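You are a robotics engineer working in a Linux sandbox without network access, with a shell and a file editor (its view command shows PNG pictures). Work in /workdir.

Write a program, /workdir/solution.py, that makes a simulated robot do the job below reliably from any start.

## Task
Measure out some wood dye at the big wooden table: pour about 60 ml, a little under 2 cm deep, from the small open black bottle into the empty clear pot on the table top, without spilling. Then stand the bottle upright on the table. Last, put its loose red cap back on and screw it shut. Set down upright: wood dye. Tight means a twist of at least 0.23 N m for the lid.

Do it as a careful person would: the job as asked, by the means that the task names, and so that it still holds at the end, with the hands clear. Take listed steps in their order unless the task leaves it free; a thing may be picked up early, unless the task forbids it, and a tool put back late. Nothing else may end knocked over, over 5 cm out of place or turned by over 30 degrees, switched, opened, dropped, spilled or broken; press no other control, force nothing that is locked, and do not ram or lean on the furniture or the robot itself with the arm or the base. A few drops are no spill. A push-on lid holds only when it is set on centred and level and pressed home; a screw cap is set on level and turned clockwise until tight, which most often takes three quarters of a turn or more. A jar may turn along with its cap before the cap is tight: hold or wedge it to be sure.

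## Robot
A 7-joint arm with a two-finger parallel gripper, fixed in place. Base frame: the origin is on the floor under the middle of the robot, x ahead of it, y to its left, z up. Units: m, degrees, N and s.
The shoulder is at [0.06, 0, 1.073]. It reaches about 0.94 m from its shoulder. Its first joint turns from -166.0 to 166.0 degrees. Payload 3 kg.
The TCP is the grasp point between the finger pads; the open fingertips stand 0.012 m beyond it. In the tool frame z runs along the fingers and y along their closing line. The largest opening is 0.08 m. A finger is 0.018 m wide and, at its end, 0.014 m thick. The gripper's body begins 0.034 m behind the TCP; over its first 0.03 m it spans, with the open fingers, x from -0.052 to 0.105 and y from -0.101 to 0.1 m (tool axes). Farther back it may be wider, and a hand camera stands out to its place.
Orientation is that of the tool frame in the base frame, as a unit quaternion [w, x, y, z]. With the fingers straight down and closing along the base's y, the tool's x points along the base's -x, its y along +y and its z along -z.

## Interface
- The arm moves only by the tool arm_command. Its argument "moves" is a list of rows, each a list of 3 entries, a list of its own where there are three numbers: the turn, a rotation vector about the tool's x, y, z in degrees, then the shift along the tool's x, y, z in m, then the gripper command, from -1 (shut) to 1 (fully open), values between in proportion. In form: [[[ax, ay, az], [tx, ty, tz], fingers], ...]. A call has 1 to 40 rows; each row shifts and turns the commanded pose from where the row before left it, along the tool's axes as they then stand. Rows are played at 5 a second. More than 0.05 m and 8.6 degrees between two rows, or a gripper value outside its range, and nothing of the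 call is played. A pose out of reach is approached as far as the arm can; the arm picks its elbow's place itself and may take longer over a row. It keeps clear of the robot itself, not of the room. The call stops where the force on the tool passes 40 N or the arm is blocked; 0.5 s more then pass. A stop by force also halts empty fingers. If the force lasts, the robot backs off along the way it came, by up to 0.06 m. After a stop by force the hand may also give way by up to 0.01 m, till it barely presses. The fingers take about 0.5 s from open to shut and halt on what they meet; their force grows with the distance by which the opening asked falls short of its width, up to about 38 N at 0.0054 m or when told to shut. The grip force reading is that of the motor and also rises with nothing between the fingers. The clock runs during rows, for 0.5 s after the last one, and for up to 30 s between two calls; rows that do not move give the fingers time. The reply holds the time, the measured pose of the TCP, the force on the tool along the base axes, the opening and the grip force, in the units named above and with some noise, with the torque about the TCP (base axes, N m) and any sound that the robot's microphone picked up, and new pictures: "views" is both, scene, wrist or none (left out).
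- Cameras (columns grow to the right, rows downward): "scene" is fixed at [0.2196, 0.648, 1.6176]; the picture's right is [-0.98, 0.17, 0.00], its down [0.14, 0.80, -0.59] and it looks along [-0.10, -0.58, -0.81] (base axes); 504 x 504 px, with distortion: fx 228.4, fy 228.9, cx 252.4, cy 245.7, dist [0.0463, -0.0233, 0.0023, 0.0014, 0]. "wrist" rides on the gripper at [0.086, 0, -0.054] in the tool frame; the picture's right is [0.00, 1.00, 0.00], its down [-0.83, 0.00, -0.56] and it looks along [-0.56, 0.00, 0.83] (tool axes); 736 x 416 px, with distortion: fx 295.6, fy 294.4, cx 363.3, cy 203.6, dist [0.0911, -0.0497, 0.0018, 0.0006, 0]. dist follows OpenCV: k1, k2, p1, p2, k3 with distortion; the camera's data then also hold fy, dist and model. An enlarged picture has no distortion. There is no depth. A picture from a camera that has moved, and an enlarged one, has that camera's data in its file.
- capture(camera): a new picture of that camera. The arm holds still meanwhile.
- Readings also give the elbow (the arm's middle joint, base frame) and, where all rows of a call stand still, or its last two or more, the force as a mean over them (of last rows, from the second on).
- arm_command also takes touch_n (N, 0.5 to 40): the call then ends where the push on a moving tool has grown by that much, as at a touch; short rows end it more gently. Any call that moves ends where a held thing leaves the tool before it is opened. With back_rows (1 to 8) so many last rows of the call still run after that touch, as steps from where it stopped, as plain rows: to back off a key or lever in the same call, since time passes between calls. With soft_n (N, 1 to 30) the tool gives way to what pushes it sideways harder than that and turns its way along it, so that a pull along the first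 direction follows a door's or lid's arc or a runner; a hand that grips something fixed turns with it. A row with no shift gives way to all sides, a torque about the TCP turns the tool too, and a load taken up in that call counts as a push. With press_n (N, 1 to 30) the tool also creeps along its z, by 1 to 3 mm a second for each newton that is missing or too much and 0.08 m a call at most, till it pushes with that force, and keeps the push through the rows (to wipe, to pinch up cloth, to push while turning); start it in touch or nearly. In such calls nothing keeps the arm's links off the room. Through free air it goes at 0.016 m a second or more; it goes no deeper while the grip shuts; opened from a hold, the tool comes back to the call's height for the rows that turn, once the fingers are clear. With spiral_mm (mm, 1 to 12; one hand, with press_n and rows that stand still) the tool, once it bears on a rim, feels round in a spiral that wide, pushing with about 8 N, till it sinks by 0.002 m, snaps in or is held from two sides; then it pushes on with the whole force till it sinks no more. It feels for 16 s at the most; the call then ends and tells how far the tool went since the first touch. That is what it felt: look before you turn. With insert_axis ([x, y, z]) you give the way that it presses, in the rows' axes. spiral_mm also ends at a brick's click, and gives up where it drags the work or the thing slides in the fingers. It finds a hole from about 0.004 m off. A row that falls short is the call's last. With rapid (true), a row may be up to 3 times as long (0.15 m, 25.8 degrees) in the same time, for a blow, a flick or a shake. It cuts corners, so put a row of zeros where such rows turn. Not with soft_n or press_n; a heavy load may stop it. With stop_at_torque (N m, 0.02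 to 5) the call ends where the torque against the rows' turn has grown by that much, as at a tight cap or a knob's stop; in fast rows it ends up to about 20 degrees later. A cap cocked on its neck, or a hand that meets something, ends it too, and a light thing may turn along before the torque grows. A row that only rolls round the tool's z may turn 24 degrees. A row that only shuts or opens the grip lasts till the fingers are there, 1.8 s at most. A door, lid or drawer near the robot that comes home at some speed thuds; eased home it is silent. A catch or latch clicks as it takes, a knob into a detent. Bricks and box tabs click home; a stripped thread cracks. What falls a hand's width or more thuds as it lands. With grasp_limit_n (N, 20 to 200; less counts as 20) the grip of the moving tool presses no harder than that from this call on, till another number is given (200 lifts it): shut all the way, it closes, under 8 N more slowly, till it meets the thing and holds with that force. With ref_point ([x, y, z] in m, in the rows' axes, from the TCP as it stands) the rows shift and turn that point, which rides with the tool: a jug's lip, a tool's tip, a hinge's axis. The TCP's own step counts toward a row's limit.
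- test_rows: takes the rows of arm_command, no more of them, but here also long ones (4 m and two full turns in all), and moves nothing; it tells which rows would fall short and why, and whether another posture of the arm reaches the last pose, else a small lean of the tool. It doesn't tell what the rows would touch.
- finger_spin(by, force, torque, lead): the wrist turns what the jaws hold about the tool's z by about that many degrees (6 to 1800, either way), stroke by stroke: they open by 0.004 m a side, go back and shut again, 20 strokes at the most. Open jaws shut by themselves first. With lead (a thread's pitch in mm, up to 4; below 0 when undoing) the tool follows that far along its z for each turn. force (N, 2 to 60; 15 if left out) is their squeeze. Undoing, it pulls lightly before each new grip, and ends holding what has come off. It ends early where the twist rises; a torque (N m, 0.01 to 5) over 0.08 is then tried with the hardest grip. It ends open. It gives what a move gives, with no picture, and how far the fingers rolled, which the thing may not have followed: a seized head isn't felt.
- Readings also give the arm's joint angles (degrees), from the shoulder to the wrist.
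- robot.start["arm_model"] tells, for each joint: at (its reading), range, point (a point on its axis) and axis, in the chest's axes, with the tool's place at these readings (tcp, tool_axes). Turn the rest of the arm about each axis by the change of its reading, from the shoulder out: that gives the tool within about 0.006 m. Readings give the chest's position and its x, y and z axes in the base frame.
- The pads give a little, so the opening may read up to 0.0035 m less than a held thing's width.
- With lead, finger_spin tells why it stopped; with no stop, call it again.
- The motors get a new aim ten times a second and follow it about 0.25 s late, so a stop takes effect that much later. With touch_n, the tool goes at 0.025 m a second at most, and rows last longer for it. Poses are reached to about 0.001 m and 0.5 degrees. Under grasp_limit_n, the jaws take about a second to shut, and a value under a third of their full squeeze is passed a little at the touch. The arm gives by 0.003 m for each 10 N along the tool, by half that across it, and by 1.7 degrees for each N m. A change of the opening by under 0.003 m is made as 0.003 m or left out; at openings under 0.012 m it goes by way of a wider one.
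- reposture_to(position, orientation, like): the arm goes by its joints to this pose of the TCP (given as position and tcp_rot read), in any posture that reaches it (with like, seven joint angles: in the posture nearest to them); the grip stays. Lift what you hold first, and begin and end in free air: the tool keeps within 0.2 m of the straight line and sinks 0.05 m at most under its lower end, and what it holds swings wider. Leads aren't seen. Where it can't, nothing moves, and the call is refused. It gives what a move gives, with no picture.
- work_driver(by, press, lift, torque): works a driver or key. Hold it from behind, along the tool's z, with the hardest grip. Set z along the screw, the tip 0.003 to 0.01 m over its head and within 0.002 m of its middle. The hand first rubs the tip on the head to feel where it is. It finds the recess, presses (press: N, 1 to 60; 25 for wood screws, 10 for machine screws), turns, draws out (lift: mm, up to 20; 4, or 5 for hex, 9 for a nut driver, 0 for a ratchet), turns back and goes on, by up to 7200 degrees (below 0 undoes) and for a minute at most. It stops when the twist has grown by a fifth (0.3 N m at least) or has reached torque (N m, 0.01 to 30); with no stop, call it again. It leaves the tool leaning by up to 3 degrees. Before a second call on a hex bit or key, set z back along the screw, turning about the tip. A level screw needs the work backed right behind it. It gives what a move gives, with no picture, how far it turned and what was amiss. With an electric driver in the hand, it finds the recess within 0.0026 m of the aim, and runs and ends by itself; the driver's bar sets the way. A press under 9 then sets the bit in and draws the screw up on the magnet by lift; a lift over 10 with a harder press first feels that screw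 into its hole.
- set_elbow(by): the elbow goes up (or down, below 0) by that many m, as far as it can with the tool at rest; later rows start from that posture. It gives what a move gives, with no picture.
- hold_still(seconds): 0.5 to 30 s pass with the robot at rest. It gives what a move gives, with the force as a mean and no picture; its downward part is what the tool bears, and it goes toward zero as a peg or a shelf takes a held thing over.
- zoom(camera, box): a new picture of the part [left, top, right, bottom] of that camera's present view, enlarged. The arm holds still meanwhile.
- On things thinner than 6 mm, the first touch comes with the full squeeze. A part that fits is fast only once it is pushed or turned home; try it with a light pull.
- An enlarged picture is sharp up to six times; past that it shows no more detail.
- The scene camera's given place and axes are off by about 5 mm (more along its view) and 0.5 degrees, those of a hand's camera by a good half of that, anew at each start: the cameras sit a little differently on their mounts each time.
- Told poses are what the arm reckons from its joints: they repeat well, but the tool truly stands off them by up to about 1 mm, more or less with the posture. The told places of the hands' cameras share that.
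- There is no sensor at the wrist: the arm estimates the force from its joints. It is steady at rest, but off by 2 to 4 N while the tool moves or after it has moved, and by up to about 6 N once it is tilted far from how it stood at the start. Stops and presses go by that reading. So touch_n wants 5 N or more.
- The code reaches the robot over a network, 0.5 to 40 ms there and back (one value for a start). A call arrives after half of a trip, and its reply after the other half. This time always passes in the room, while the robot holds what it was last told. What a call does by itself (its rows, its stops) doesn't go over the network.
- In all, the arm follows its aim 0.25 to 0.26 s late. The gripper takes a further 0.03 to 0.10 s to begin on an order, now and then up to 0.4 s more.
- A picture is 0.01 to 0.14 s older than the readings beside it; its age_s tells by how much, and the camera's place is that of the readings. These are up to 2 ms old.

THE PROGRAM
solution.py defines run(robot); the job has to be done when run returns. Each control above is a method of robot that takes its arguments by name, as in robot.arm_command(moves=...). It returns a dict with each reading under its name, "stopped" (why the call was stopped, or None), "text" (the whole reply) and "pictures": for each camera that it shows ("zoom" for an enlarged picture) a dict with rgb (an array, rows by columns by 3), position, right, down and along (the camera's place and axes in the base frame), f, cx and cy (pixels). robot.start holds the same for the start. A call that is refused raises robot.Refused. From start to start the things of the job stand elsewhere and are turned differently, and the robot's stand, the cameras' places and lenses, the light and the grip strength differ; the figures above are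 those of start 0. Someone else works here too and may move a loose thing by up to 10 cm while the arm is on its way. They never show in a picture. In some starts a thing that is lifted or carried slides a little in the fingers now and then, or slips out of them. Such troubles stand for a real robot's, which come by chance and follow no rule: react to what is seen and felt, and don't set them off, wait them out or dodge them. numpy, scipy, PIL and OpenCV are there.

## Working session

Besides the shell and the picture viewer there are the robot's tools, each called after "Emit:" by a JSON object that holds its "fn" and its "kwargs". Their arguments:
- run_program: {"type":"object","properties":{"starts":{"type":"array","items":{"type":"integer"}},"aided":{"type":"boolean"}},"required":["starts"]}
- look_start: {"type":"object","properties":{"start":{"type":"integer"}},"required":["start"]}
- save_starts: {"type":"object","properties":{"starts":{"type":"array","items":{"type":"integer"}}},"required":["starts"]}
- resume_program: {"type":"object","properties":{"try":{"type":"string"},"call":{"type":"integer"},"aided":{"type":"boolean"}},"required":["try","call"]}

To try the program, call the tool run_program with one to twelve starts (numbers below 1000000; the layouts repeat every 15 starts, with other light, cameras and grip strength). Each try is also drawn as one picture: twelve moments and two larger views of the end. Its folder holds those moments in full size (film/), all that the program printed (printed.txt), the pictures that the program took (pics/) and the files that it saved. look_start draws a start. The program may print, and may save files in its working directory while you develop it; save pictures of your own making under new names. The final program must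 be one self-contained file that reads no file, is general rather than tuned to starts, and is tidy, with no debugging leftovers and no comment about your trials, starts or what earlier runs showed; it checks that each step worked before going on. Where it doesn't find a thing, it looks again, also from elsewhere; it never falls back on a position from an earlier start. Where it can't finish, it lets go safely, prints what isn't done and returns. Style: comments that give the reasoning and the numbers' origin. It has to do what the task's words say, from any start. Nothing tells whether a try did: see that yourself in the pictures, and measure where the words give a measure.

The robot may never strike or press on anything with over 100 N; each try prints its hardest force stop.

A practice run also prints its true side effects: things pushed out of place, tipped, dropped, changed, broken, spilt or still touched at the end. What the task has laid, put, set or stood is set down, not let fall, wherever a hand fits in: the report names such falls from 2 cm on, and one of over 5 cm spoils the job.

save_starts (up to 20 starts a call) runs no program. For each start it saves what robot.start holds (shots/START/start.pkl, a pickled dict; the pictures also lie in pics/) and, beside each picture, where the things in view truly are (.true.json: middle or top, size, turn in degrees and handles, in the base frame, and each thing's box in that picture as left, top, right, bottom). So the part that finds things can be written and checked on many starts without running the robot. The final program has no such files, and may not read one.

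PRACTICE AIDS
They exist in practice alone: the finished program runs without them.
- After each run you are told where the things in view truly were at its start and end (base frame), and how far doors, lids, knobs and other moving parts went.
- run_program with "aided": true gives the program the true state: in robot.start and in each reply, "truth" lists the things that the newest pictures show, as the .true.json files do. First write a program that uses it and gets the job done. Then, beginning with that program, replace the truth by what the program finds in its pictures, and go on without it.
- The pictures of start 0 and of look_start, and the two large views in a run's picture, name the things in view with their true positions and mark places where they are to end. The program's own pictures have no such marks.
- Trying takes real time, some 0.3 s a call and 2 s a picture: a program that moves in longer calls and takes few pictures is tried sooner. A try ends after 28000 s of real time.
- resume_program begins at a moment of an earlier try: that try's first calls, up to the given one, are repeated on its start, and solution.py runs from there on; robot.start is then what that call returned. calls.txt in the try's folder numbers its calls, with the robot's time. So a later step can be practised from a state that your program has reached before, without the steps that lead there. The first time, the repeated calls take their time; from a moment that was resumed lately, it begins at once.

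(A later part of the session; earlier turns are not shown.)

```bash
cd /workdir; ls dev dev/parts; ls -d */ | head -50; cat dev/build.sh; cat dev/parts/1_head.py dev/parts/2_arm.py
```

```text
dev:
a1.py
a2.py
build.sh
e1.py
e10.py
e11.py
e12.py
e2.py
e3.py
e4.py
e5.py
e6.py
e7.py
e8.py
e9.py
ed.py
ev.py
final.py
gauge.py
hook.py
kin.py
lib0.py
meas.py
mont.py
p0.py
parts
replay.py
show.py
t1.py
vol.py
x0.py

dev/parts:
1_head.py
2_arm.py
3_pictures.py
4_eye.py
5_job.py
dev/
pics/
runs/
shots/
start0/
#!/bin/bash
cd /workdir/dev; cat parts/[1-5]_*.py > final.py
if [ "$1" = dev ]; then cat final.py hook.py > ../solution.py; else cp final.py ../solution.py; fi
python3 -c "import ast;ast.parse(open('/workdir/solution.py').read())"; wc -l final.py
"""Pour 60 ml of wood dye into the clear pot, stand the bottle on the table, screw its cap on.

Everything is found with the wrist camera.  The bottle is known by the red collar on its neck,
the cap by being a red disc, the pot by the circles of its floor and rim.  The red discs also
serve to calibrate the camera's mount and the table's height, and pairs of overhead pictures give
a height map against which the hand's paths are checked.

Units: m, degrees, N, ml.  A pose is (place of the TCP, tool axes as the columns of a matrix).
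"""
from collections import namedtuple
from itertools import combinations

import cv2
import numpy as np
from scipy import ndimage
from scipy.optimize import brentq, least_squares
from scipy.spatial.transform import Rotation

# ------------------------------------------------------------------------------------ the things

# A red part as a short upright cylinder: its radius, half its thickness, the height of its middle
# over the table, and whether it shows as a ring.  All sizes of things are measured from pictures.
Disc = namedtuple("Disc", "radius half height hollow")
COLLAR = Disc(0.0180, 0.0006, 0.1309, True)
CAP = Disc(0.0179, 0.0073, 0.0075, False)
CAP_ON_BOTTLE = Disc(0.0180, 0.0105, 0.1408, False)     # cap and collar merge into one red shape

BOTTLE_RADIUS, NECK_RADIUS, BOTTLE_HEIGHT = 0.030, 0.015, 0.148
SHOULDER = (0.097, 0.123)           # heights between which the body narrows to the neck
CAP_HEIGHT = 0.016
POT_HEIGHT, POT_FLOOR = 0.084, 0.003                    # heights of the rim and the inner floor
POT_FLOOR_RADIUS, POT_RIM_RADII = 0.0327, (0.037, 0.040)

WANTED_ML, TOLERANCE_ML = 60, 5     # 60 ml stand 17.4 mm deep in this pot

# ------------------------------------------------------------------------------------- the robot

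SHOULDER_XY = np.array([0.06, 0.0])
UP = np.array([0.0, 0.0, 1.0])
FINGERTIP = 0.012                   # beyond the TCP
OVERHEAD_PITCH = 56                 # the camera leans by 34 degrees: so it looks straight down

# Gripper commands; -1 to 1 is an opening of 0 to 0.08.
OPEN, SHUT = 1.0, -1.0
ROUND_CAP = 0.4                     # 0.056: 10 mm of play on each side of the cap
ON_CAP = -0.7                       # 0.012: both fingertips stand on the cap's top

BOTTLE_GRIP = 0.080                 # on the straight body, and with the wrist clear of the table
CAP_GRIP = FINGERTIP + 0.003        # fingertips 3 mm over the table, and later over the collar


def hand_boxes(opening):
    """The hand in the tool frame, as boxes: low corner, high corner, and a rounding added to them."""
    half = opening / 2
    return [((-0.012, -half - 0.016, -0.012), (0.012, half + 0.016, FINGERTIP), 0),     # fingers
            ((-0.012, -half - 0.040, -0.034), (0.012, half + 0.040, -0.012), 0),        # their roots
            ((-0.032, -0.102, -0.110), (0.032, 0.102, -0.034), 0),                      # body
            ((-0.052, -0.024, -0.110), (0.105, 0.024, -0.034), 0),                      # camera stem
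            ((0, 0, -0.260), (0, 0, -0.165), 0.055)]                                    # wrist


EMPTY_HAND = hand_boxes(0.080)
HAND_AT_CAP = hand_boxes(0.056)
HAND_WITH_BOTTLE = hand_boxes(0.060) + [
    ((-BOTTLE_GRIP, -0.028, -0.028), (SHOULDER[0] - BOTTLE_GRIP, 0.028, 0.028), 0),
    ((0.0, -0.018, -0.018), (BOTTLE_HEIGHT - BOTTLE_GRIP, 0.018, 0.018), 0)]


class Setback(Exception):
    """A step did not work, or the room is not as it was last seen."""


def require(condition, trouble):
    if not condition:
        raise Setback(trouble)


# -------------------------------------------------------------------------------------- geometry

def heading(way):
    return np.array([np.cos(np.radians(way)), np.sin(np.radians(way)), 0.0])


def bearing(point):
    """The direction in which the shoulder sees a point."""
    x, y = point[:2] - SHOULDER_XY
    return np.degrees(np.arctan2(y, x))


def reach(point):
    return np.linalg.norm(point[:2] - SHOULDER_XY)


def within_reach(point, farthest):
    return point - max(0, reach(point) - farthest) * heading(bearing(point))


def apart(a, b):
    """Distance as seen from above."""
    return np.linalg.norm(np.asarray(a)[..., :2] - np.asarray(b)[..., :2], axis=-1)


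def at_height(point, z):
    return np.array([point[0], point[1], z])


def tool_axes(way, pitch):
    """Fingers pointing along `way`, `pitch` below level, closing level, the camera above them."""
    cos, sin = np.cos(np.radians(pitch)), np.sin(np.radians(pitch))
    x, z = heading(way) * sin + UP * cos, heading(way) * cos - UP * sin
    return np.column_stack([x, np.cross(z, x), z])


def fingers_down(point, roll):
    """Tool axes over `point` for which the wrist's last joint stands at about `roll`."""
    return tool_axes(bearing(point) + 180 - roll, 90)


def turned(vector):
    return cv2.Rodrigues(np.asarray(vector, float))[0]


def turn_between(a, b):
    """The rotation vector, in the axes a, that takes a to b."""
    return Rotation.from_matrix(a.T @ b).as_rotvec()


def plan_grid(middle, half, cell, along=(1.0, 0.0)):
    """Points of a level grid; the columns run along `along`."""
    x = np.append(along[:2], 0) / np.hypot(*along[:2])
    i, j = np.meshgrid(np.arange(-half[0], half[0], cell), np.arange(-half[1], half[1], cell))
    return middle + i[..., None] * x + j[..., None] * np.cross(UP, x)


def circle(radius, z, ways=np.arange(0, 360, 5)):
    angles = np.radians(ways)
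    return np.stack(np.broadcast_arrays(radius * np.cos(angles), radius * np.sin(angles), z), -1)


def upright_cylinder(foot, radius, height):
    return np.concatenate([foot + circle(radius, z, np.arange(0, 360, 15))
                           for z in np.arange(height, 0, -0.015)])


def kept_ml(tilt):
    """What stays in the bottle at this tilt: the part of its inside that lies below the lip."""
    z, step = np.linspace(0.002, BOTTLE_HEIGHT, 600, retstep=True)
    radius = np.interp(z, SHOULDER, (BOTTLE_RADIUS, NECK_RADIUS)) - 0.001       # less the wall
    # Each slice is cut by the liquid's surface in a chord, this many radii off its middle.
    chord = np.clip((radius[-1] - (BOTTLE_HEIGHT - z) / np.tan(np.radians(tilt))) / radius, -1, 1)
    return np.sum(radius ** 2 * (np.arccos(chord) - chord * np.sqrt(1 - chord ** 2))) * step * 1e6


def pot_radius(depth):
    return np.interp(depth, (0, POT_HEIGHT - POT_FLOOR), (POT_FLOOR_RADIUS, POT_RIM_RADII[0]))


def pot_ml(depth):
    low, high = pot_radius(0), pot_radius(depth)
    return np.pi * depth * (low ** 2 + low * high + high ** 2) / 3 * 1e6


# --------------------------------------------------------------------------------------- the arm

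class Arm:
    """Turns poses into rows, and keeps the latest readings."""

    def __init__(self, robot):
        self.robot = robot
        self.grip = OPEN
        self.read(robot.start)
        self.aim = self.place, self.axes        # rows count from the commanded pose

    def read(self, reply):
        w, x, y, z = reply["tcp_rot"]
        self.place = np.array(reply["position"])
        self.axes = Rotation.from_quat([x, y, z, w]).as_matrix()
        self.push = reply["contact_force"][2]
        self.twist = reply["moment"][2]
        self.gap = reply["finger_gap"]
        self.roll = reply["joint angles"][6]
        self.stopped = reply["stopped"]

    def wait(self, seconds=0.5):
        self.read(self.robot.hold_still(seconds=seconds))

    def play(self, rows, **options):
        for first in range(0, len(rows), 40):
            self.read(self.robot.arm_command(moves=rows[first:first + 40], **options))
            if self.stopped:
                self.aim = self.place, self.axes
                require("left the tool" not in self.stopped, "what the hand held slipped out")
                return

    def fingers(self, grip):
        self.grip = grip
        self.play([[[0, 0, 0], [0, 0, 0], grip]])

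    def holds(self, radius):
        """The pads give, so the opening reads up to 3.5 mm less than the thing's width."""
        return self.grip == SHUT and -0.005 < self.gap - 2 * radius < 0.002

    def rows_through(self, poses, step, turn):
        rows = []
        place, axes = self.aim
        for next_place, next_axes in poses:
            shift, rotation = next_place - place, turn_between(axes, next_axes)
            count = 1 + int(max(np.linalg.norm(shift) / step,
                                np.degrees(np.linalg.norm(rotation)) / turn))
            for _ in range(count):
                rows.append([np.degrees(rotation / count).tolist(),
                             (shift @ axes / count).tolist(), self.grip])
                axes = axes @ turned(rotation / count)
            place = next_place
        return rows

    def move(self, *poses, step=0.03, turn=7.0):
        """Go through the poses in straight lines, by at most `step` and `turn` in a row."""
        self.play(self.rows_through(poses, step, turn))
        require(not self.stopped, f"the arm was stopped ({self.stopped})")
        place, axes = poses[-1]
        off, askew = self.place - place, turn_between(axes, self.axes)
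        if np.linalg.norm(off) > 0.006 or np.linalg.norm(askew) > np.radians(3):
            self.aim = self.place, self.axes
            raise Setback("the arm fell short of a pose")
        # Leaning a little to the reading keeps the reckoned aim from drifting off the real one.
        self.aim = place + 0.3 * off, axes @ turned(0.3 * askew)

    def ease_down(self, place, axes):
        """Go straight down in short stages, each taking up the sideways error of the one before."""
        for z in np.linspace(self.place[2], place[2], 4)[1:]:
            self.aim = at_height(self.place, self.aim[0][2]), self.aim[1]
            self.move((at_height(place, z), axes), step=0.004)

    def touch_down(self, lowest, step=0.001, force=6):
        """Sink till something bears, and tell whether it did.  The force reading is off by up to
        4 N in motion, so 6 N is about the lightest touch that can be trusted."""
        end = at_height(self.aim[0], lowest), self.aim[1]
        self.play(self.rows_through([end], step, 1.0), touch_n=force)
        if not self.stopped:
            self.aim = end
        return bool(self.stopped)

    def wind(self, place, roll):
        """With the fingers down, go to `place` while the last joint winds round to `roll`."""
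        start, way = self.aim[0], np.degrees(np.arctan2(*self.aim[1][1::-1, 0]))
        turn = self.roll - roll + bearing(place) - bearing(start)
        self.move(*[(start + (place - start) * share, tool_axes(way + turn * share, 90))
                    for share in (1 / 3, 2 / 3, 1)])

    def rise(self, z, step=0.03):
        if z > self.aim[0][2]:
            self.move((at_height(self.aim[0], z), self.aim[1]), step=step)

    def screw(self, angle, sink, rows, **options):
        """Turn clockwise about the fingers and advance along them."""
        self.play([[[0, 0, angle / rows], [0, 0, sink / rows], self.grip]] * rows, **options)

    def swing(self, place, axes, like):
        """Change to the posture nearest to the joint angles `like`, in free air."""
        x, y, z, w = Rotation.from_matrix(axes).as_quat().tolist()
        self.read(self.robot.reposture_to(position=place.tolist(), orientation=[w, x, y, z],
                                          like=[float(angle) for angle in like]))
        self.aim = self.place, self.axes
        require(not self.stopped, f"the arm was stopped ({self.stopped})")
        self.move((place, axes))

    # The postures keep every joint well inside its range for the moves that follow them.

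    def swing_down(self, place, roll):
        self.swing(place, fingers_down(place, roll), [bearing(place), 0, 0, 105, 0, 75, roll])

    def swing_overhead(self, place, axes):
        self.swing(place, axes, [bearing(place), -15, 0, 125, -15, 35, -165])

    def swing_level(self, place, axes):
        self.swing(place, axes, [bearing(place) - 25, -10, 30, 135, -120, 55, -40])
```

```bash
cd /workdir; cat dev/parts/3_pictures.py
```

```text
# -------------------------------------------------------------------------------------- pictures

class View:
    """A wrist picture.  `mount` is the camera's shift and turn off its told seat, in its own axes;
    all views share that array, so each gains from every later calibration."""

    def __init__(self, picture, told_place, told_axes, mount):
        self.rgb = picture["rgb"]
        self.size = np.array(self.rgb.shape[1::-1])
        self.focal = np.array([picture["f"], picture.get("fy", picture["f"])])
        self.centre = np.array([picture["cx"], picture["cy"]])
        self.dist = np.array(picture.get("dist", np.zeros(5)), float)
        self.told_place, self.told_axes, self.mount = told_place, told_axes, mount

    @property
    def place(self):
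        return self.told_place + self.told_axes @ self.mount[:3]

    @property
    def axes(self):
        return self.told_axes @ turned(self.mount[3:])

    def project(self, points):
        local = (points - self.place) @ self.axes
        x, y = (local[..., i] / np.maximum(local[..., 2], 1e-3) for i in (0, 1))
        k1, k2, p1, p2, k3 = self.dist
        r2 = np.minimum(x * x + y * y, 2.5)     # beyond the corners the polynomial folds back
        gain = 1 + r2 * (k1 + r2 * (k2 + r2 * k3))
        bent = [x * gain + 2 * p1 * x * y + p2 * (r2 + 2 * x * x),
                y * gain + 2 * p2 * x * y + p1 * (r2 + 2 * y * y)]
        return (np.stack(bent, -1) * self.focal + self.centre).astype(np.float32)

    def own_rays(self, pixels):
        """Rays through the pixels in the camera's axes."""
        flat = (np.reshape(pixels, (-1, 1, 2)) - self.centre) / self.focal
        flat = cv2.undistortPoints(flat, np.eye(3), self.dist)[:, 0]
        return np.column_stack([flat, np.ones(len(flat))])

    def shows(self, points):
        """Which points fall in the picture, above its lowest 30 % where the fingers are."""
        pixels = self.project(points)
        return np.all((pixels > 2) & (pixels < self.size * (1, 0.7) - 3), axis=-1)

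    def sample(self, image, points):
        return cv2.remap(image, self.project(points), None, cv2.INTER_LINEAR,
                         borderMode=cv2.BORDER_REPLICATE)

    def light(self):
        """Log brightness: differences in it don't depend on the exposure."""
        return np.log(self.rgb.mean(2, dtype=np.float32) + 20)


def slopes(image):
    return np.dstack([cv2.Sobel(image, -1, 1, 0), cv2.Sobel(image, -1, 0, 1)]) / 8


# ------------------------------------------------------------------------------------- red discs

def red_regions(rgb, least):
    """Contours of at least `least` points.  Wood and rust are red too, but have more green than
    blue, which counts against them."""
    red, green, blue = cv2.split(cv2.GaussianBlur(rgb.astype(np.float32), (0, 0), 0.7))
    excess = red - np.maximum(green, blue) - 1.5 * np.maximum(green - blue, 0)
    mask = (excess > 0.18 * (red + 25)).astype(np.uint8)
    contours, _ = cv2.findContours(mask, cv2.RETR_EXTERNAL, cv2.CHAIN_APPROX_NONE)
    return [contour for contour in contours if len(contour) >= least], mask


def misses(disc, origin, rays):
    """How far rays pass outside the outline of a disc that lies level about (0, 0, 0)."""
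    top, bottom = (origin[:2] + rays[:, :2] * ((z - origin[2]) / rays[:, 2:])
                   for z in (disc.half, -disc.half))
    run = bottom - top
    share = np.clip(-np.sum(top * run, 1) / (np.sum(run * run, 1) + 1e-12), 0, 1)
    nearest = top + run * share[:, None]
    radius = np.linalg.norm(nearest, axis=1) + 1e-9
    # A level distance is foreshortened for a slanting ray.
    outward = np.sum(nearest * rays[:, :2], 1) / radius
    return (radius - disc.radius) * np.abs(rays[:, 2]) / np.hypot(rays[:, 2], outward)


class Outline:
    """The outer edge of a red region.  Only points on its convex hull count, since the neck or a
    finger may hide a part."""

    def __init__(self, view, contour, mask):
        hull = cv2.convexHull(contour)
        pixels = contour[::max(1, len(contour) // 200), 0].astype(float)
        outer = [cv2.pointPolygonTest(hull, tuple(pixel), True) < 1.5 for pixel in pixels]
        framed = np.all((pixels > 1) & (pixels < view.size - 2), axis=1)
        self.view = view
        self.own_rays = view.own_rays(pixels)[outer & framed]
        self.solid = mask[cv2.fillConvexPoly(np.zeros_like(mask), hull, 1) > 0].mean()

    def rays(self):
        return self.own_rays @ self.view.axes.T

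    def misses(self, disc, centre):
        return misses(disc, self.view.place - centre, self.rays())

    def fit(self, disc, z=None):
        """The disc's centre, at the height z if that is known; None if this is no such disc."""
        if len(self.own_rays) < 40 or (self.solid < 0.7) != disc.hollow:
            return None

        # The outline's widest span is about the disc's diameter, which gives the range.
        origin, rays = self.view.place, self.rays()
        rays /= np.linalg.norm(rays, axis=1, keepdims=True)
        spans = np.linalg.norm(rays[:, None] - rays, axis=2)
        a, b = np.unravel_index(spans.argmax(), spans.shape)
        rough = origin + (rays[a] + rays[b]) * disc.radius / spans[a, b]

        def farther(centre):
            return np.linalg.norm(centre - origin) / np.linalg.norm(rough - origin)

        def solve(centre, first):
            return least_squares(lambda x: self.misses(disc, centre(x)) / farther(centre(x)), first,
                                 loss="soft_l1", f_scale=0.0002, x_scale=0.001, max_nfev=50)

        # A true disc fits to 0.3 mm nearly all round.  Its thickness adds up to a sixth to the
        # span; a fit nearer than the span says is of a scrap, whose range can't be trusted.
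        free = solve(np.array, rough)
        if np.mean(np.abs(free.fun) < 0.0003) < 0.7 or not 0.95 < farther(free.x) < 1.25:
            return None
        if z is None:
            return free.x
        if abs(free.x[2] - z) > 0.15 * np.linalg.norm(free.x - origin):
            return None
        return at_height(solve(lambda xy: at_height(xy, z), free.x[:2]).x, z)


def outlines(view):
    contours, mask = red_regions(view.rgb, 100)
    return [Outline(view, contour, mask) for contour in contours]


class Mark:
    """A red disc at one place, with all the outlines seen of it there."""

    def __init__(self, disc, centre):
        self.disc, self.centre = disc, centre
        self.outlines = []

    @property
    def foot(self):
        return self.centre - self.disc.height * UP


# --------------------------------------------------------------------------------- the clear pot

def ring_filter(radius, cell):
    """Weights that average over a ring, and the ring's outward directions."""
    size = int(radius / cell) + 3
    y, x = np.mgrid[-size:size + 1, -size:size + 1].astype(np.float32)
    distance = np.hypot(x, y) + 1e-6
    weights = np.exp(-0.5 * ((distance - radius / cell) / 0.6) ** 2)
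    return weights / weights.sum(), x / distance, y / distance


def pot_votes(view, grid, cell):
    """For each point of the table, how much it looks like the pot's foot: the floor is a disc
    lighter than the wood, the rim a thin light line.  Only the edges' directions count, so faint
    ones weigh as much as strong ones; each of the two gives at most 1."""
    def plan(height):
        return cv2.GaussianBlur(view.sample(view.light(), grid + height * UP), (0, 0), 0.8)

    def over_ring(image, weights):
        return cv2.filter2D(image, -1, weights)

    slope = slopes(plan(POT_FLOOR))
    slope /= np.linalg.norm(slope, axis=2, keepdims=True) + 0.008
    ring, x, y = ring_filter(POT_FLOOR_RADIUS, cell)
    floor = -over_ring(slope[..., 0], ring * x) - over_ring(slope[..., 1], ring * y)

    image = plan(POT_HEIGHT)
    xx, yy, xy = (cv2.Sobel(image, -1, *order) / 4 for order in ((2, 0), (0, 2), (1, 1)))
    strength = np.sqrt(xx * xx + yy * yy + 2 * xy * xy) + 0.008
    ring, x, y = ring_filter(np.mean(POT_RIM_RADII), cell)
    rim = -(over_ring(xx / strength, ring * x * x) + over_ring(yy / strength, ring * y * y)
            + over_ring(xy / strength, 2 * ring * x * y))
    return floor + rim


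def find_pot(views, middle):
    """The pot's foot within 0.6 of `middle`, or None.  Floor and rim line up in several views only
    for a thing of the pot's height: it scores about 1.4, other round things up to 0.7."""
    cell = 0.002
    grid = plan_grid(middle, (0.6, 0.6), cell)
    votes = count = 0
    for view in views:
        seen = view.shows(grid) & view.shows(grid + POT_HEIGHT * UP)
        votes, count = votes + seen * pot_votes(view, grid, cell), count + seen
    score = votes / np.maximum(count, 2)
    best = np.unravel_index(score.argmax(), score.shape)
    return grid[best] if score[best] > 0.95 else None


class Edges:
    """The edges of an enlarged picture, each with about the same weight however faint it is."""

    def __init__(self, view, blur):
        slope = slopes(cv2.GaussianBlur(view.light(), (0, 0), blur))
        self.view = view
        self.field = slope / (np.linalg.norm(slope, axis=2, keepdims=True) + 0.004)

    def inward(self, arcs):
        """For each arc (a row of points): 1 if it gets lighter inward all along, -1 if darker."""
        along = np.gradient(self.view.project(arcs), axis=1)
        along /= np.linalg.norm(along, axis=2, keepdims=True) + 1e-6
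        slope = self.view.sample(self.field, arcs)
        return np.mean(slope[..., 0] * along[..., 1] - slope[..., 1] * along[..., 0], axis=1)


def fit_pot(view, foot, rim_weight=1.0):
    """The pot's foot within 8 mm of `foot`, and how well the pot's circles fit there (-1 to 1)."""
    edges = Edges(view, 1.5)
    feet = plan_grid(foot, (0.008, 0.008), 0.0003).reshape(-1, 1, 3)
    floor = edges.inward(feet + circle(POT_FLOOR_RADIUS, POT_FLOOR))
    inner, outer = (edges.inward(feet + circle(radius, POT_HEIGHT)) for radius in POT_RIM_RADII)
    score = (floor + rim_weight * (outer - inner)) / (1 + 2 * rim_weight)
    return feet[score.argmax(), 0], score.max()


def liquid_depth(view, foot):
    """The depth at which the liquid meets the pot's wall, or None if no such line shows.

    The liquid is as clear as the pot, but its meniscus is a band with a set run of light and dark
    edges on the far wall and on the near one.  That run is matched at every depth: it scores over
    1.5 on a meniscus and under 0.8 elsewhere."""
    edges = Edges(view, 1.2)
    depths = np.arange(-0.004, 0.045, 0.0002)
    towards = np.degrees(np.arctan2(*(view.place - foot)[1::-1]))
    near, far = (edges.inward(foot + circle(pot_radius(depths)[:, None], POT_FLOOR + depths[:, None],
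                                            way + np.linspace(-60, 60, 58)))
                 for way in (towards, towards + 180))

    def at(profile, offset):
        return np.interp(depths + offset, depths, profile)

    score = (at(far, -0.0016) - far - 0.5 * at(far, -0.0033)
             + 0.7 * (at(near, 0.0013) - at(near, -0.0002)))
    score[depths < 0.002] = 0       # lower down, the floor's own edge is in the way
    return depths[score.argmax()] if score.max() > 1.1 else None


def ripple(view, foot):
    """How uneven the pot's floor looks from above: under 0.005 when dry, over 0.007 once liquid
    runs onto it, and 0 while too little of it shows."""
    grid = plan_grid(foot + POT_FLOOR * UP, (0.03, 0.03), 0.0003)
    light = view.sample(view.light(), grid)
    # Leave out the floor's edge, and the black bottle, which hides a part of it.
    floor = (apart(grid, foot) < 0.028) & (light > np.percentile(light, 90) - 0.4)
    floor = ndimage.minimum_filter(floor, 11)
    if floor.mean() < 0.1:
        return 0.0
    slope = np.linalg.norm(slopes(cv2.GaussianBlur(light, (0, 0), 1.3)), axis=2)
    return np.percentile(slope[floor], 70)


# ---------------------------------------------------------------------------------- the height map

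def stereo_points(a, b, table):
    """Points and their colours from two overhead views at one height.  Both are laid flat on the
    table's plane with their rows along the baseline, so what stands higher shifts along the rows."""
    cell = 0.0015
    baseline = apart(a.place, b.place)
    grid = plan_grid(at_height((a.place + b.place) / 2, table), (0.5, 0.4), cell, b.place - a.place)
    # Shifts from -0.8 to 1.6 baselines reach from the room's floor to 0.25 over the table.
    least = -int(0.8 * baseline / cell)
    span = 16 * int(np.ceil(2.4 * baseline / cell / 16))
    plans = [view.sample(view.rgb, grid) for view in (a, b)]
    matcher = cv2.StereoSGBM_create(least, span, 5, P1=600, P2=3600, disp12MaxDiff=1,
                                    uniquenessRatio=10, speckleWindowSize=60, speckleRange=2,
                                    mode=cv2.STEREO_SGBM_MODE_HH4)
    padded = [np.pad(plan, ((0, 0), (span, span), (0, 0))) for plan in plans]
    shift = matcher.compute(*padded)[:, span:-span] / 16
    partner = np.clip(np.arange(shift.shape[1]) - np.rint(shift).astype(int), 0, shift.shape[1] - 1)
    good = (shift >= least) & a.shows(grid) & np.take_along_axis(b.shows(grid), partner, 1)
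    scale = baseline / (baseline + shift[good] * cell)
    return a.place + (grid[good] - a.place) * scale[:, None], plans[0][good]


class HeightMap:
    """What stands on the table, and where its wood is bare."""
    CELL = 0.005
    FLAT = 0.012        # lower things are lost in the map's noise
    LOW = 0.020         # lower things pass under the hand

    def __init__(self, views, middle):
        self.grid = plan_grid(middle, (0.5, 0.5), self.CELL)
        shape = self.grid.shape[:2]
        layers, colour = [], np.zeros(shape + (3,))
        for a, b in combinations(views, 2):
            if not 0.05 < apart(a.place, b.place) < 0.17:
                continue
            points, colours = stereo_points(a, b, middle[2])
            cells = np.rint((points - self.grid[0, 0])[:, 1::-1] / self.CELL).astype(int)
            inside = np.all((cells >= 0) & (cells < shape), axis=1)
            cells, colours, heights = cells[inside], colours[inside], points[inside, 2] - middle[2]
            require(np.mean(np.abs(heights) < 0.02) > 0.05, "no table shows under the bottle")
            heights -= np.median(heights[np.abs(heights) < 0.02])       # each pair's own bias
            layers.append(np.full(shape, -np.inf))
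            np.maximum.at(layers[-1], tuple(cells.T), heights)
            level = np.abs(heights) < self.FLAT
            np.add.at(colour, tuple(cells[level].T), colours[level])
        # A false match seldom comes twice: a cell is as high as two pairs of views agree.
        self.height = np.sort(layers, axis=0)[-2]

        level = ndimage.binary_opening(np.abs(self.height) < self.FLAT, np.ones((3, 3)))
        labels, _ = ndimage.label(level)
        require(level.any(), "no table shows under the bottle")
        wood = labels == np.bincount(labels[level]).argmax()
        # The top is convex, which fills in the parts of it that things hide.
        hull = cv2.convexHull(np.argwhere(wood)[:, ::-1].astype(np.int32))
        self.top = cv2.fillConvexPoly(np.zeros(shape, np.uint8), hull, 1) > 0
        # A flat rag or sheet differs from the wood in hue alone.
        hue = colour / (colour.sum(2, keepdims=True) + 1e-9)
        self.covered = level & (np.linalg.norm(hue - np.median(hue[wood], axis=0), axis=2) > 0.06)

    def erase(self, foot, radius):
        """Forget a thing that is going to be moved."""
        under = apart(self.grid, foot) < radius
        self.height[under], self.covered[under] = 0, False

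    def obstacles(self):
        """Points up the sides and over the tops of whatever stands on the table."""
        return np.concatenate([(self.grid + (self.height.clip(0)[..., None] - drop) * UP)
                               [self.height - drop > self.LOW] for drop in np.arange(0, 0.3, 0.02)])

    def free_spots(self, radius, also_taken):
        """Points 1 cm apart with so much bare wood all round them."""
        taken = ndimage.binary_opening((self.height > self.FLAT) | self.covered, np.ones((2, 2)))
        for foot, size in also_taken:
            taken |= apart(self.grid, foot) < size
        room = ndimage.distance_transform_edt(self.top & ~taken) * self.CELL
        return self.grid[::2, ::2][room[::2, ::2] > radius]


def clearance(points, boxes, poses):
    """The least distance between the points and the boxes of the hand at these poses, up to 0.05."""
    least = 0.05
    for place, axes in poses:
        local = (points - place) @ axes
        local = local[np.all(np.abs(local[:, :2]) < 0.16, axis=1)]
        for low, high, rounding in boxes:
            outside = np.maximum(np.maximum(np.subtract(low, local), local - high), 0)
            least = np.min(np.linalg.norm(outside, axis=1) - rounding, initial=least)
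    return least


def roomiest(options, room, enough=0.025):
    """The first option with enough room, or else the one with the most; and its room."""
    best, most = None, -1.0
    for option in options:
        gap = room(option)
        if gap > most:
            best, most = option, gap
        if gap >= enough:
            break
    return best, most
```

```bash
cd /workdir; cat dev/parts/4_eye.py
```

```text
# ------------------------------------------------------------------------------- the wrist camera

class Eye:
    """Takes the pictures, and keeps the marks by which mount and table are calibrated."""

    def __init__(self, arm):
        self.arm = arm
        self.lens = arm.robot.start["pictures"]["wrist"]
        # The camera's told seat in the tool frame.  Its place is reckoned from the TCP's reading,
        # since that is what the hand is steered by.
        self.seat = (self.lens["position"] - arm.place) @ arm.axes
        self.facing = arm.axes.T @ self.told_axes(self.lens)
        self.mount = np.zeros(6)
        self.table = None
        self.marks = []

    @staticmethod
    def told_axes(picture):
        return np.column_stack([picture["right"], picture["down"], picture["along"]])

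    def view(self, picture, axes=None):
        axes = self.told_axes(picture) if axes is None else axes
        return View(picture, self.arm.place + self.arm.axes @ self.seat, axes, self.mount)

    def pose_for(self, target, axes, distance, farthest):
        """The pose that has `target` in the middle of the picture, as far as the arm reaches."""
        return within_reach(target - axes @ (self.seat + distance * self.facing[:, 2]), farthest), axes

    def capture(self):
        self.arm.wait()     # the hand creeps by some 0.5 mm after a move
        return self.view(self.arm.robot.capture(camera="wrist")["pictures"]["wrist"])

    def enlarge(self, pixel, half):
        size = self.lens["rgb"].shape[1::-1]
        box = np.clip([pixel - half, pixel + half], 0, size).astype(int)
        reply = self.arm.robot.zoom(camera="wrist", box=box.ravel().tolist())
        return self.view(reply["pictures"]["zoom"])

    def zoom(self, point, half):
        """An enlarged picture of what lies within `half` of the point."""
        self.arm.wait()
        whole = self.view(self.lens, self.arm.axes @ self.facing)
        pixel = whole.project(point)
        require(np.all((pixel > 0) & (pixel < whole.size)), "a thing is out of the camera's view")
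        return self.enlarge(pixel, half * whole.focal / ((point - whole.place) @ whole.axes[:, 2]))

    def find(self, disc, whole):
        """Search the present view for a disc, enlarging each red patch that might be it."""
        z = None if self.table is None else self.table + disc.height
        contours, _ = red_regions(whole.rgb, 16)
        for contour in sorted(contours, key=len, reverse=True)[:12]:
            pixel, size = cv2.minEnclosingCircle(contour)
            ray = whole.own_rays(pixel)[0] @ whole.axes.T
            depth = disc.radius * whole.focal[0] / size
            if ray[2] > -0.2 or depth < 0.08:
                continue
            if z is not None and not 0.6 < depth * ray[2] / (z - whole.place[2]) < 2:
                continue
            for outline in outlines(self.enlarge(np.array(pixel), max(2 * size, 25))):
                centre = outline.fit(disc, z)
                if centre is not None:
                    mark = Mark(disc, centre)
                    self.note(mark, outline)
                    return mark
        return None

    def locate(self, disc, near, within):
        """The outline and centre of a disc that is expected about `near`."""
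        for outline in outlines(self.zoom(near, 0.025 + within)):
            centre = outline.fit(disc, near[2])
            if centre is not None and apart(centre, near) < within:
                return outline, centre
        raise Setback("the cap is not where it was" if disc is CAP else
                      "the bottle is not where it was")

    def follow(self, mark, within=0.005):
        """Check that a mark is still there, and return its centre by this look alone."""
        outline, centre = self.locate(mark.disc, mark.centre, within)
        self.note(mark, outline)
        return centre

    def note(self, mark, outline):
        """Add an outline; then fit mount, table and marks to all the outlines seen so far."""
        if not mark.outlines:
            self.marks.append(mark)
        mark.outlines.append(outline)
        if self.table is None:
            self.table = mark.foot[2]
            return

        def residuals(x):
            self.mount[:], self.table = x[:6], x[6]
            # The mount is told to about 3 mm and 0.35 degrees; that weighs like a miss of 1 mm.
            parts = [x[:3] / 3, x[3:6] / 6]
            for each, xy in zip(self.marks, x[7:].reshape(-1, 2)):
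                each.centre = at_height(xy, self.table + each.disc.height)
                parts += [seen.misses(each.disc, each.centre) for seen in each.outlines]
            return np.concatenate(parts)

        first = np.concatenate([self.mount, [self.table]] + [each.centre[:2] for each in self.marks])
        residuals(least_squares(residuals, first, loss="soft_l1", f_scale=0.0003,
                                x_scale=0.001, max_nfev=30).x)

    def held_collar(self, expected):
        """The held bottle's collar in the tool frame, and the bottle's lean about the jaws'
        closing line; None if the collar doesn't show."""
        view = self.zoom(self.arm.place + self.arm.axes @ expected, 0.03)
        origin = (view.place - self.arm.place) @ self.arm.axes
        for outline in outlines(view):
            rays = outline.rays() @ self.arm.axes

            def residuals(x):
                level = turned([0, x[3], 0]) @ tool_axes(0, 0).T
                return misses(COLLAR, (origin - x[:3]) @ level, rays @ level)

            if len(rays) >= 40:
                best = least_squares(residuals, np.append(expected, 0), loss="soft_l1",
                                     f_scale=0.0001, x_scale=[0.001, 0.001, 0.001, 0.02])
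                fits = np.mean(np.abs(best.fun) < 0.0003) > 0.6
                if fits and np.linalg.norm(best.x[:3] - expected) < 0.03:
                    return best.x[:3], np.degrees(best.x[3])
        return None
```

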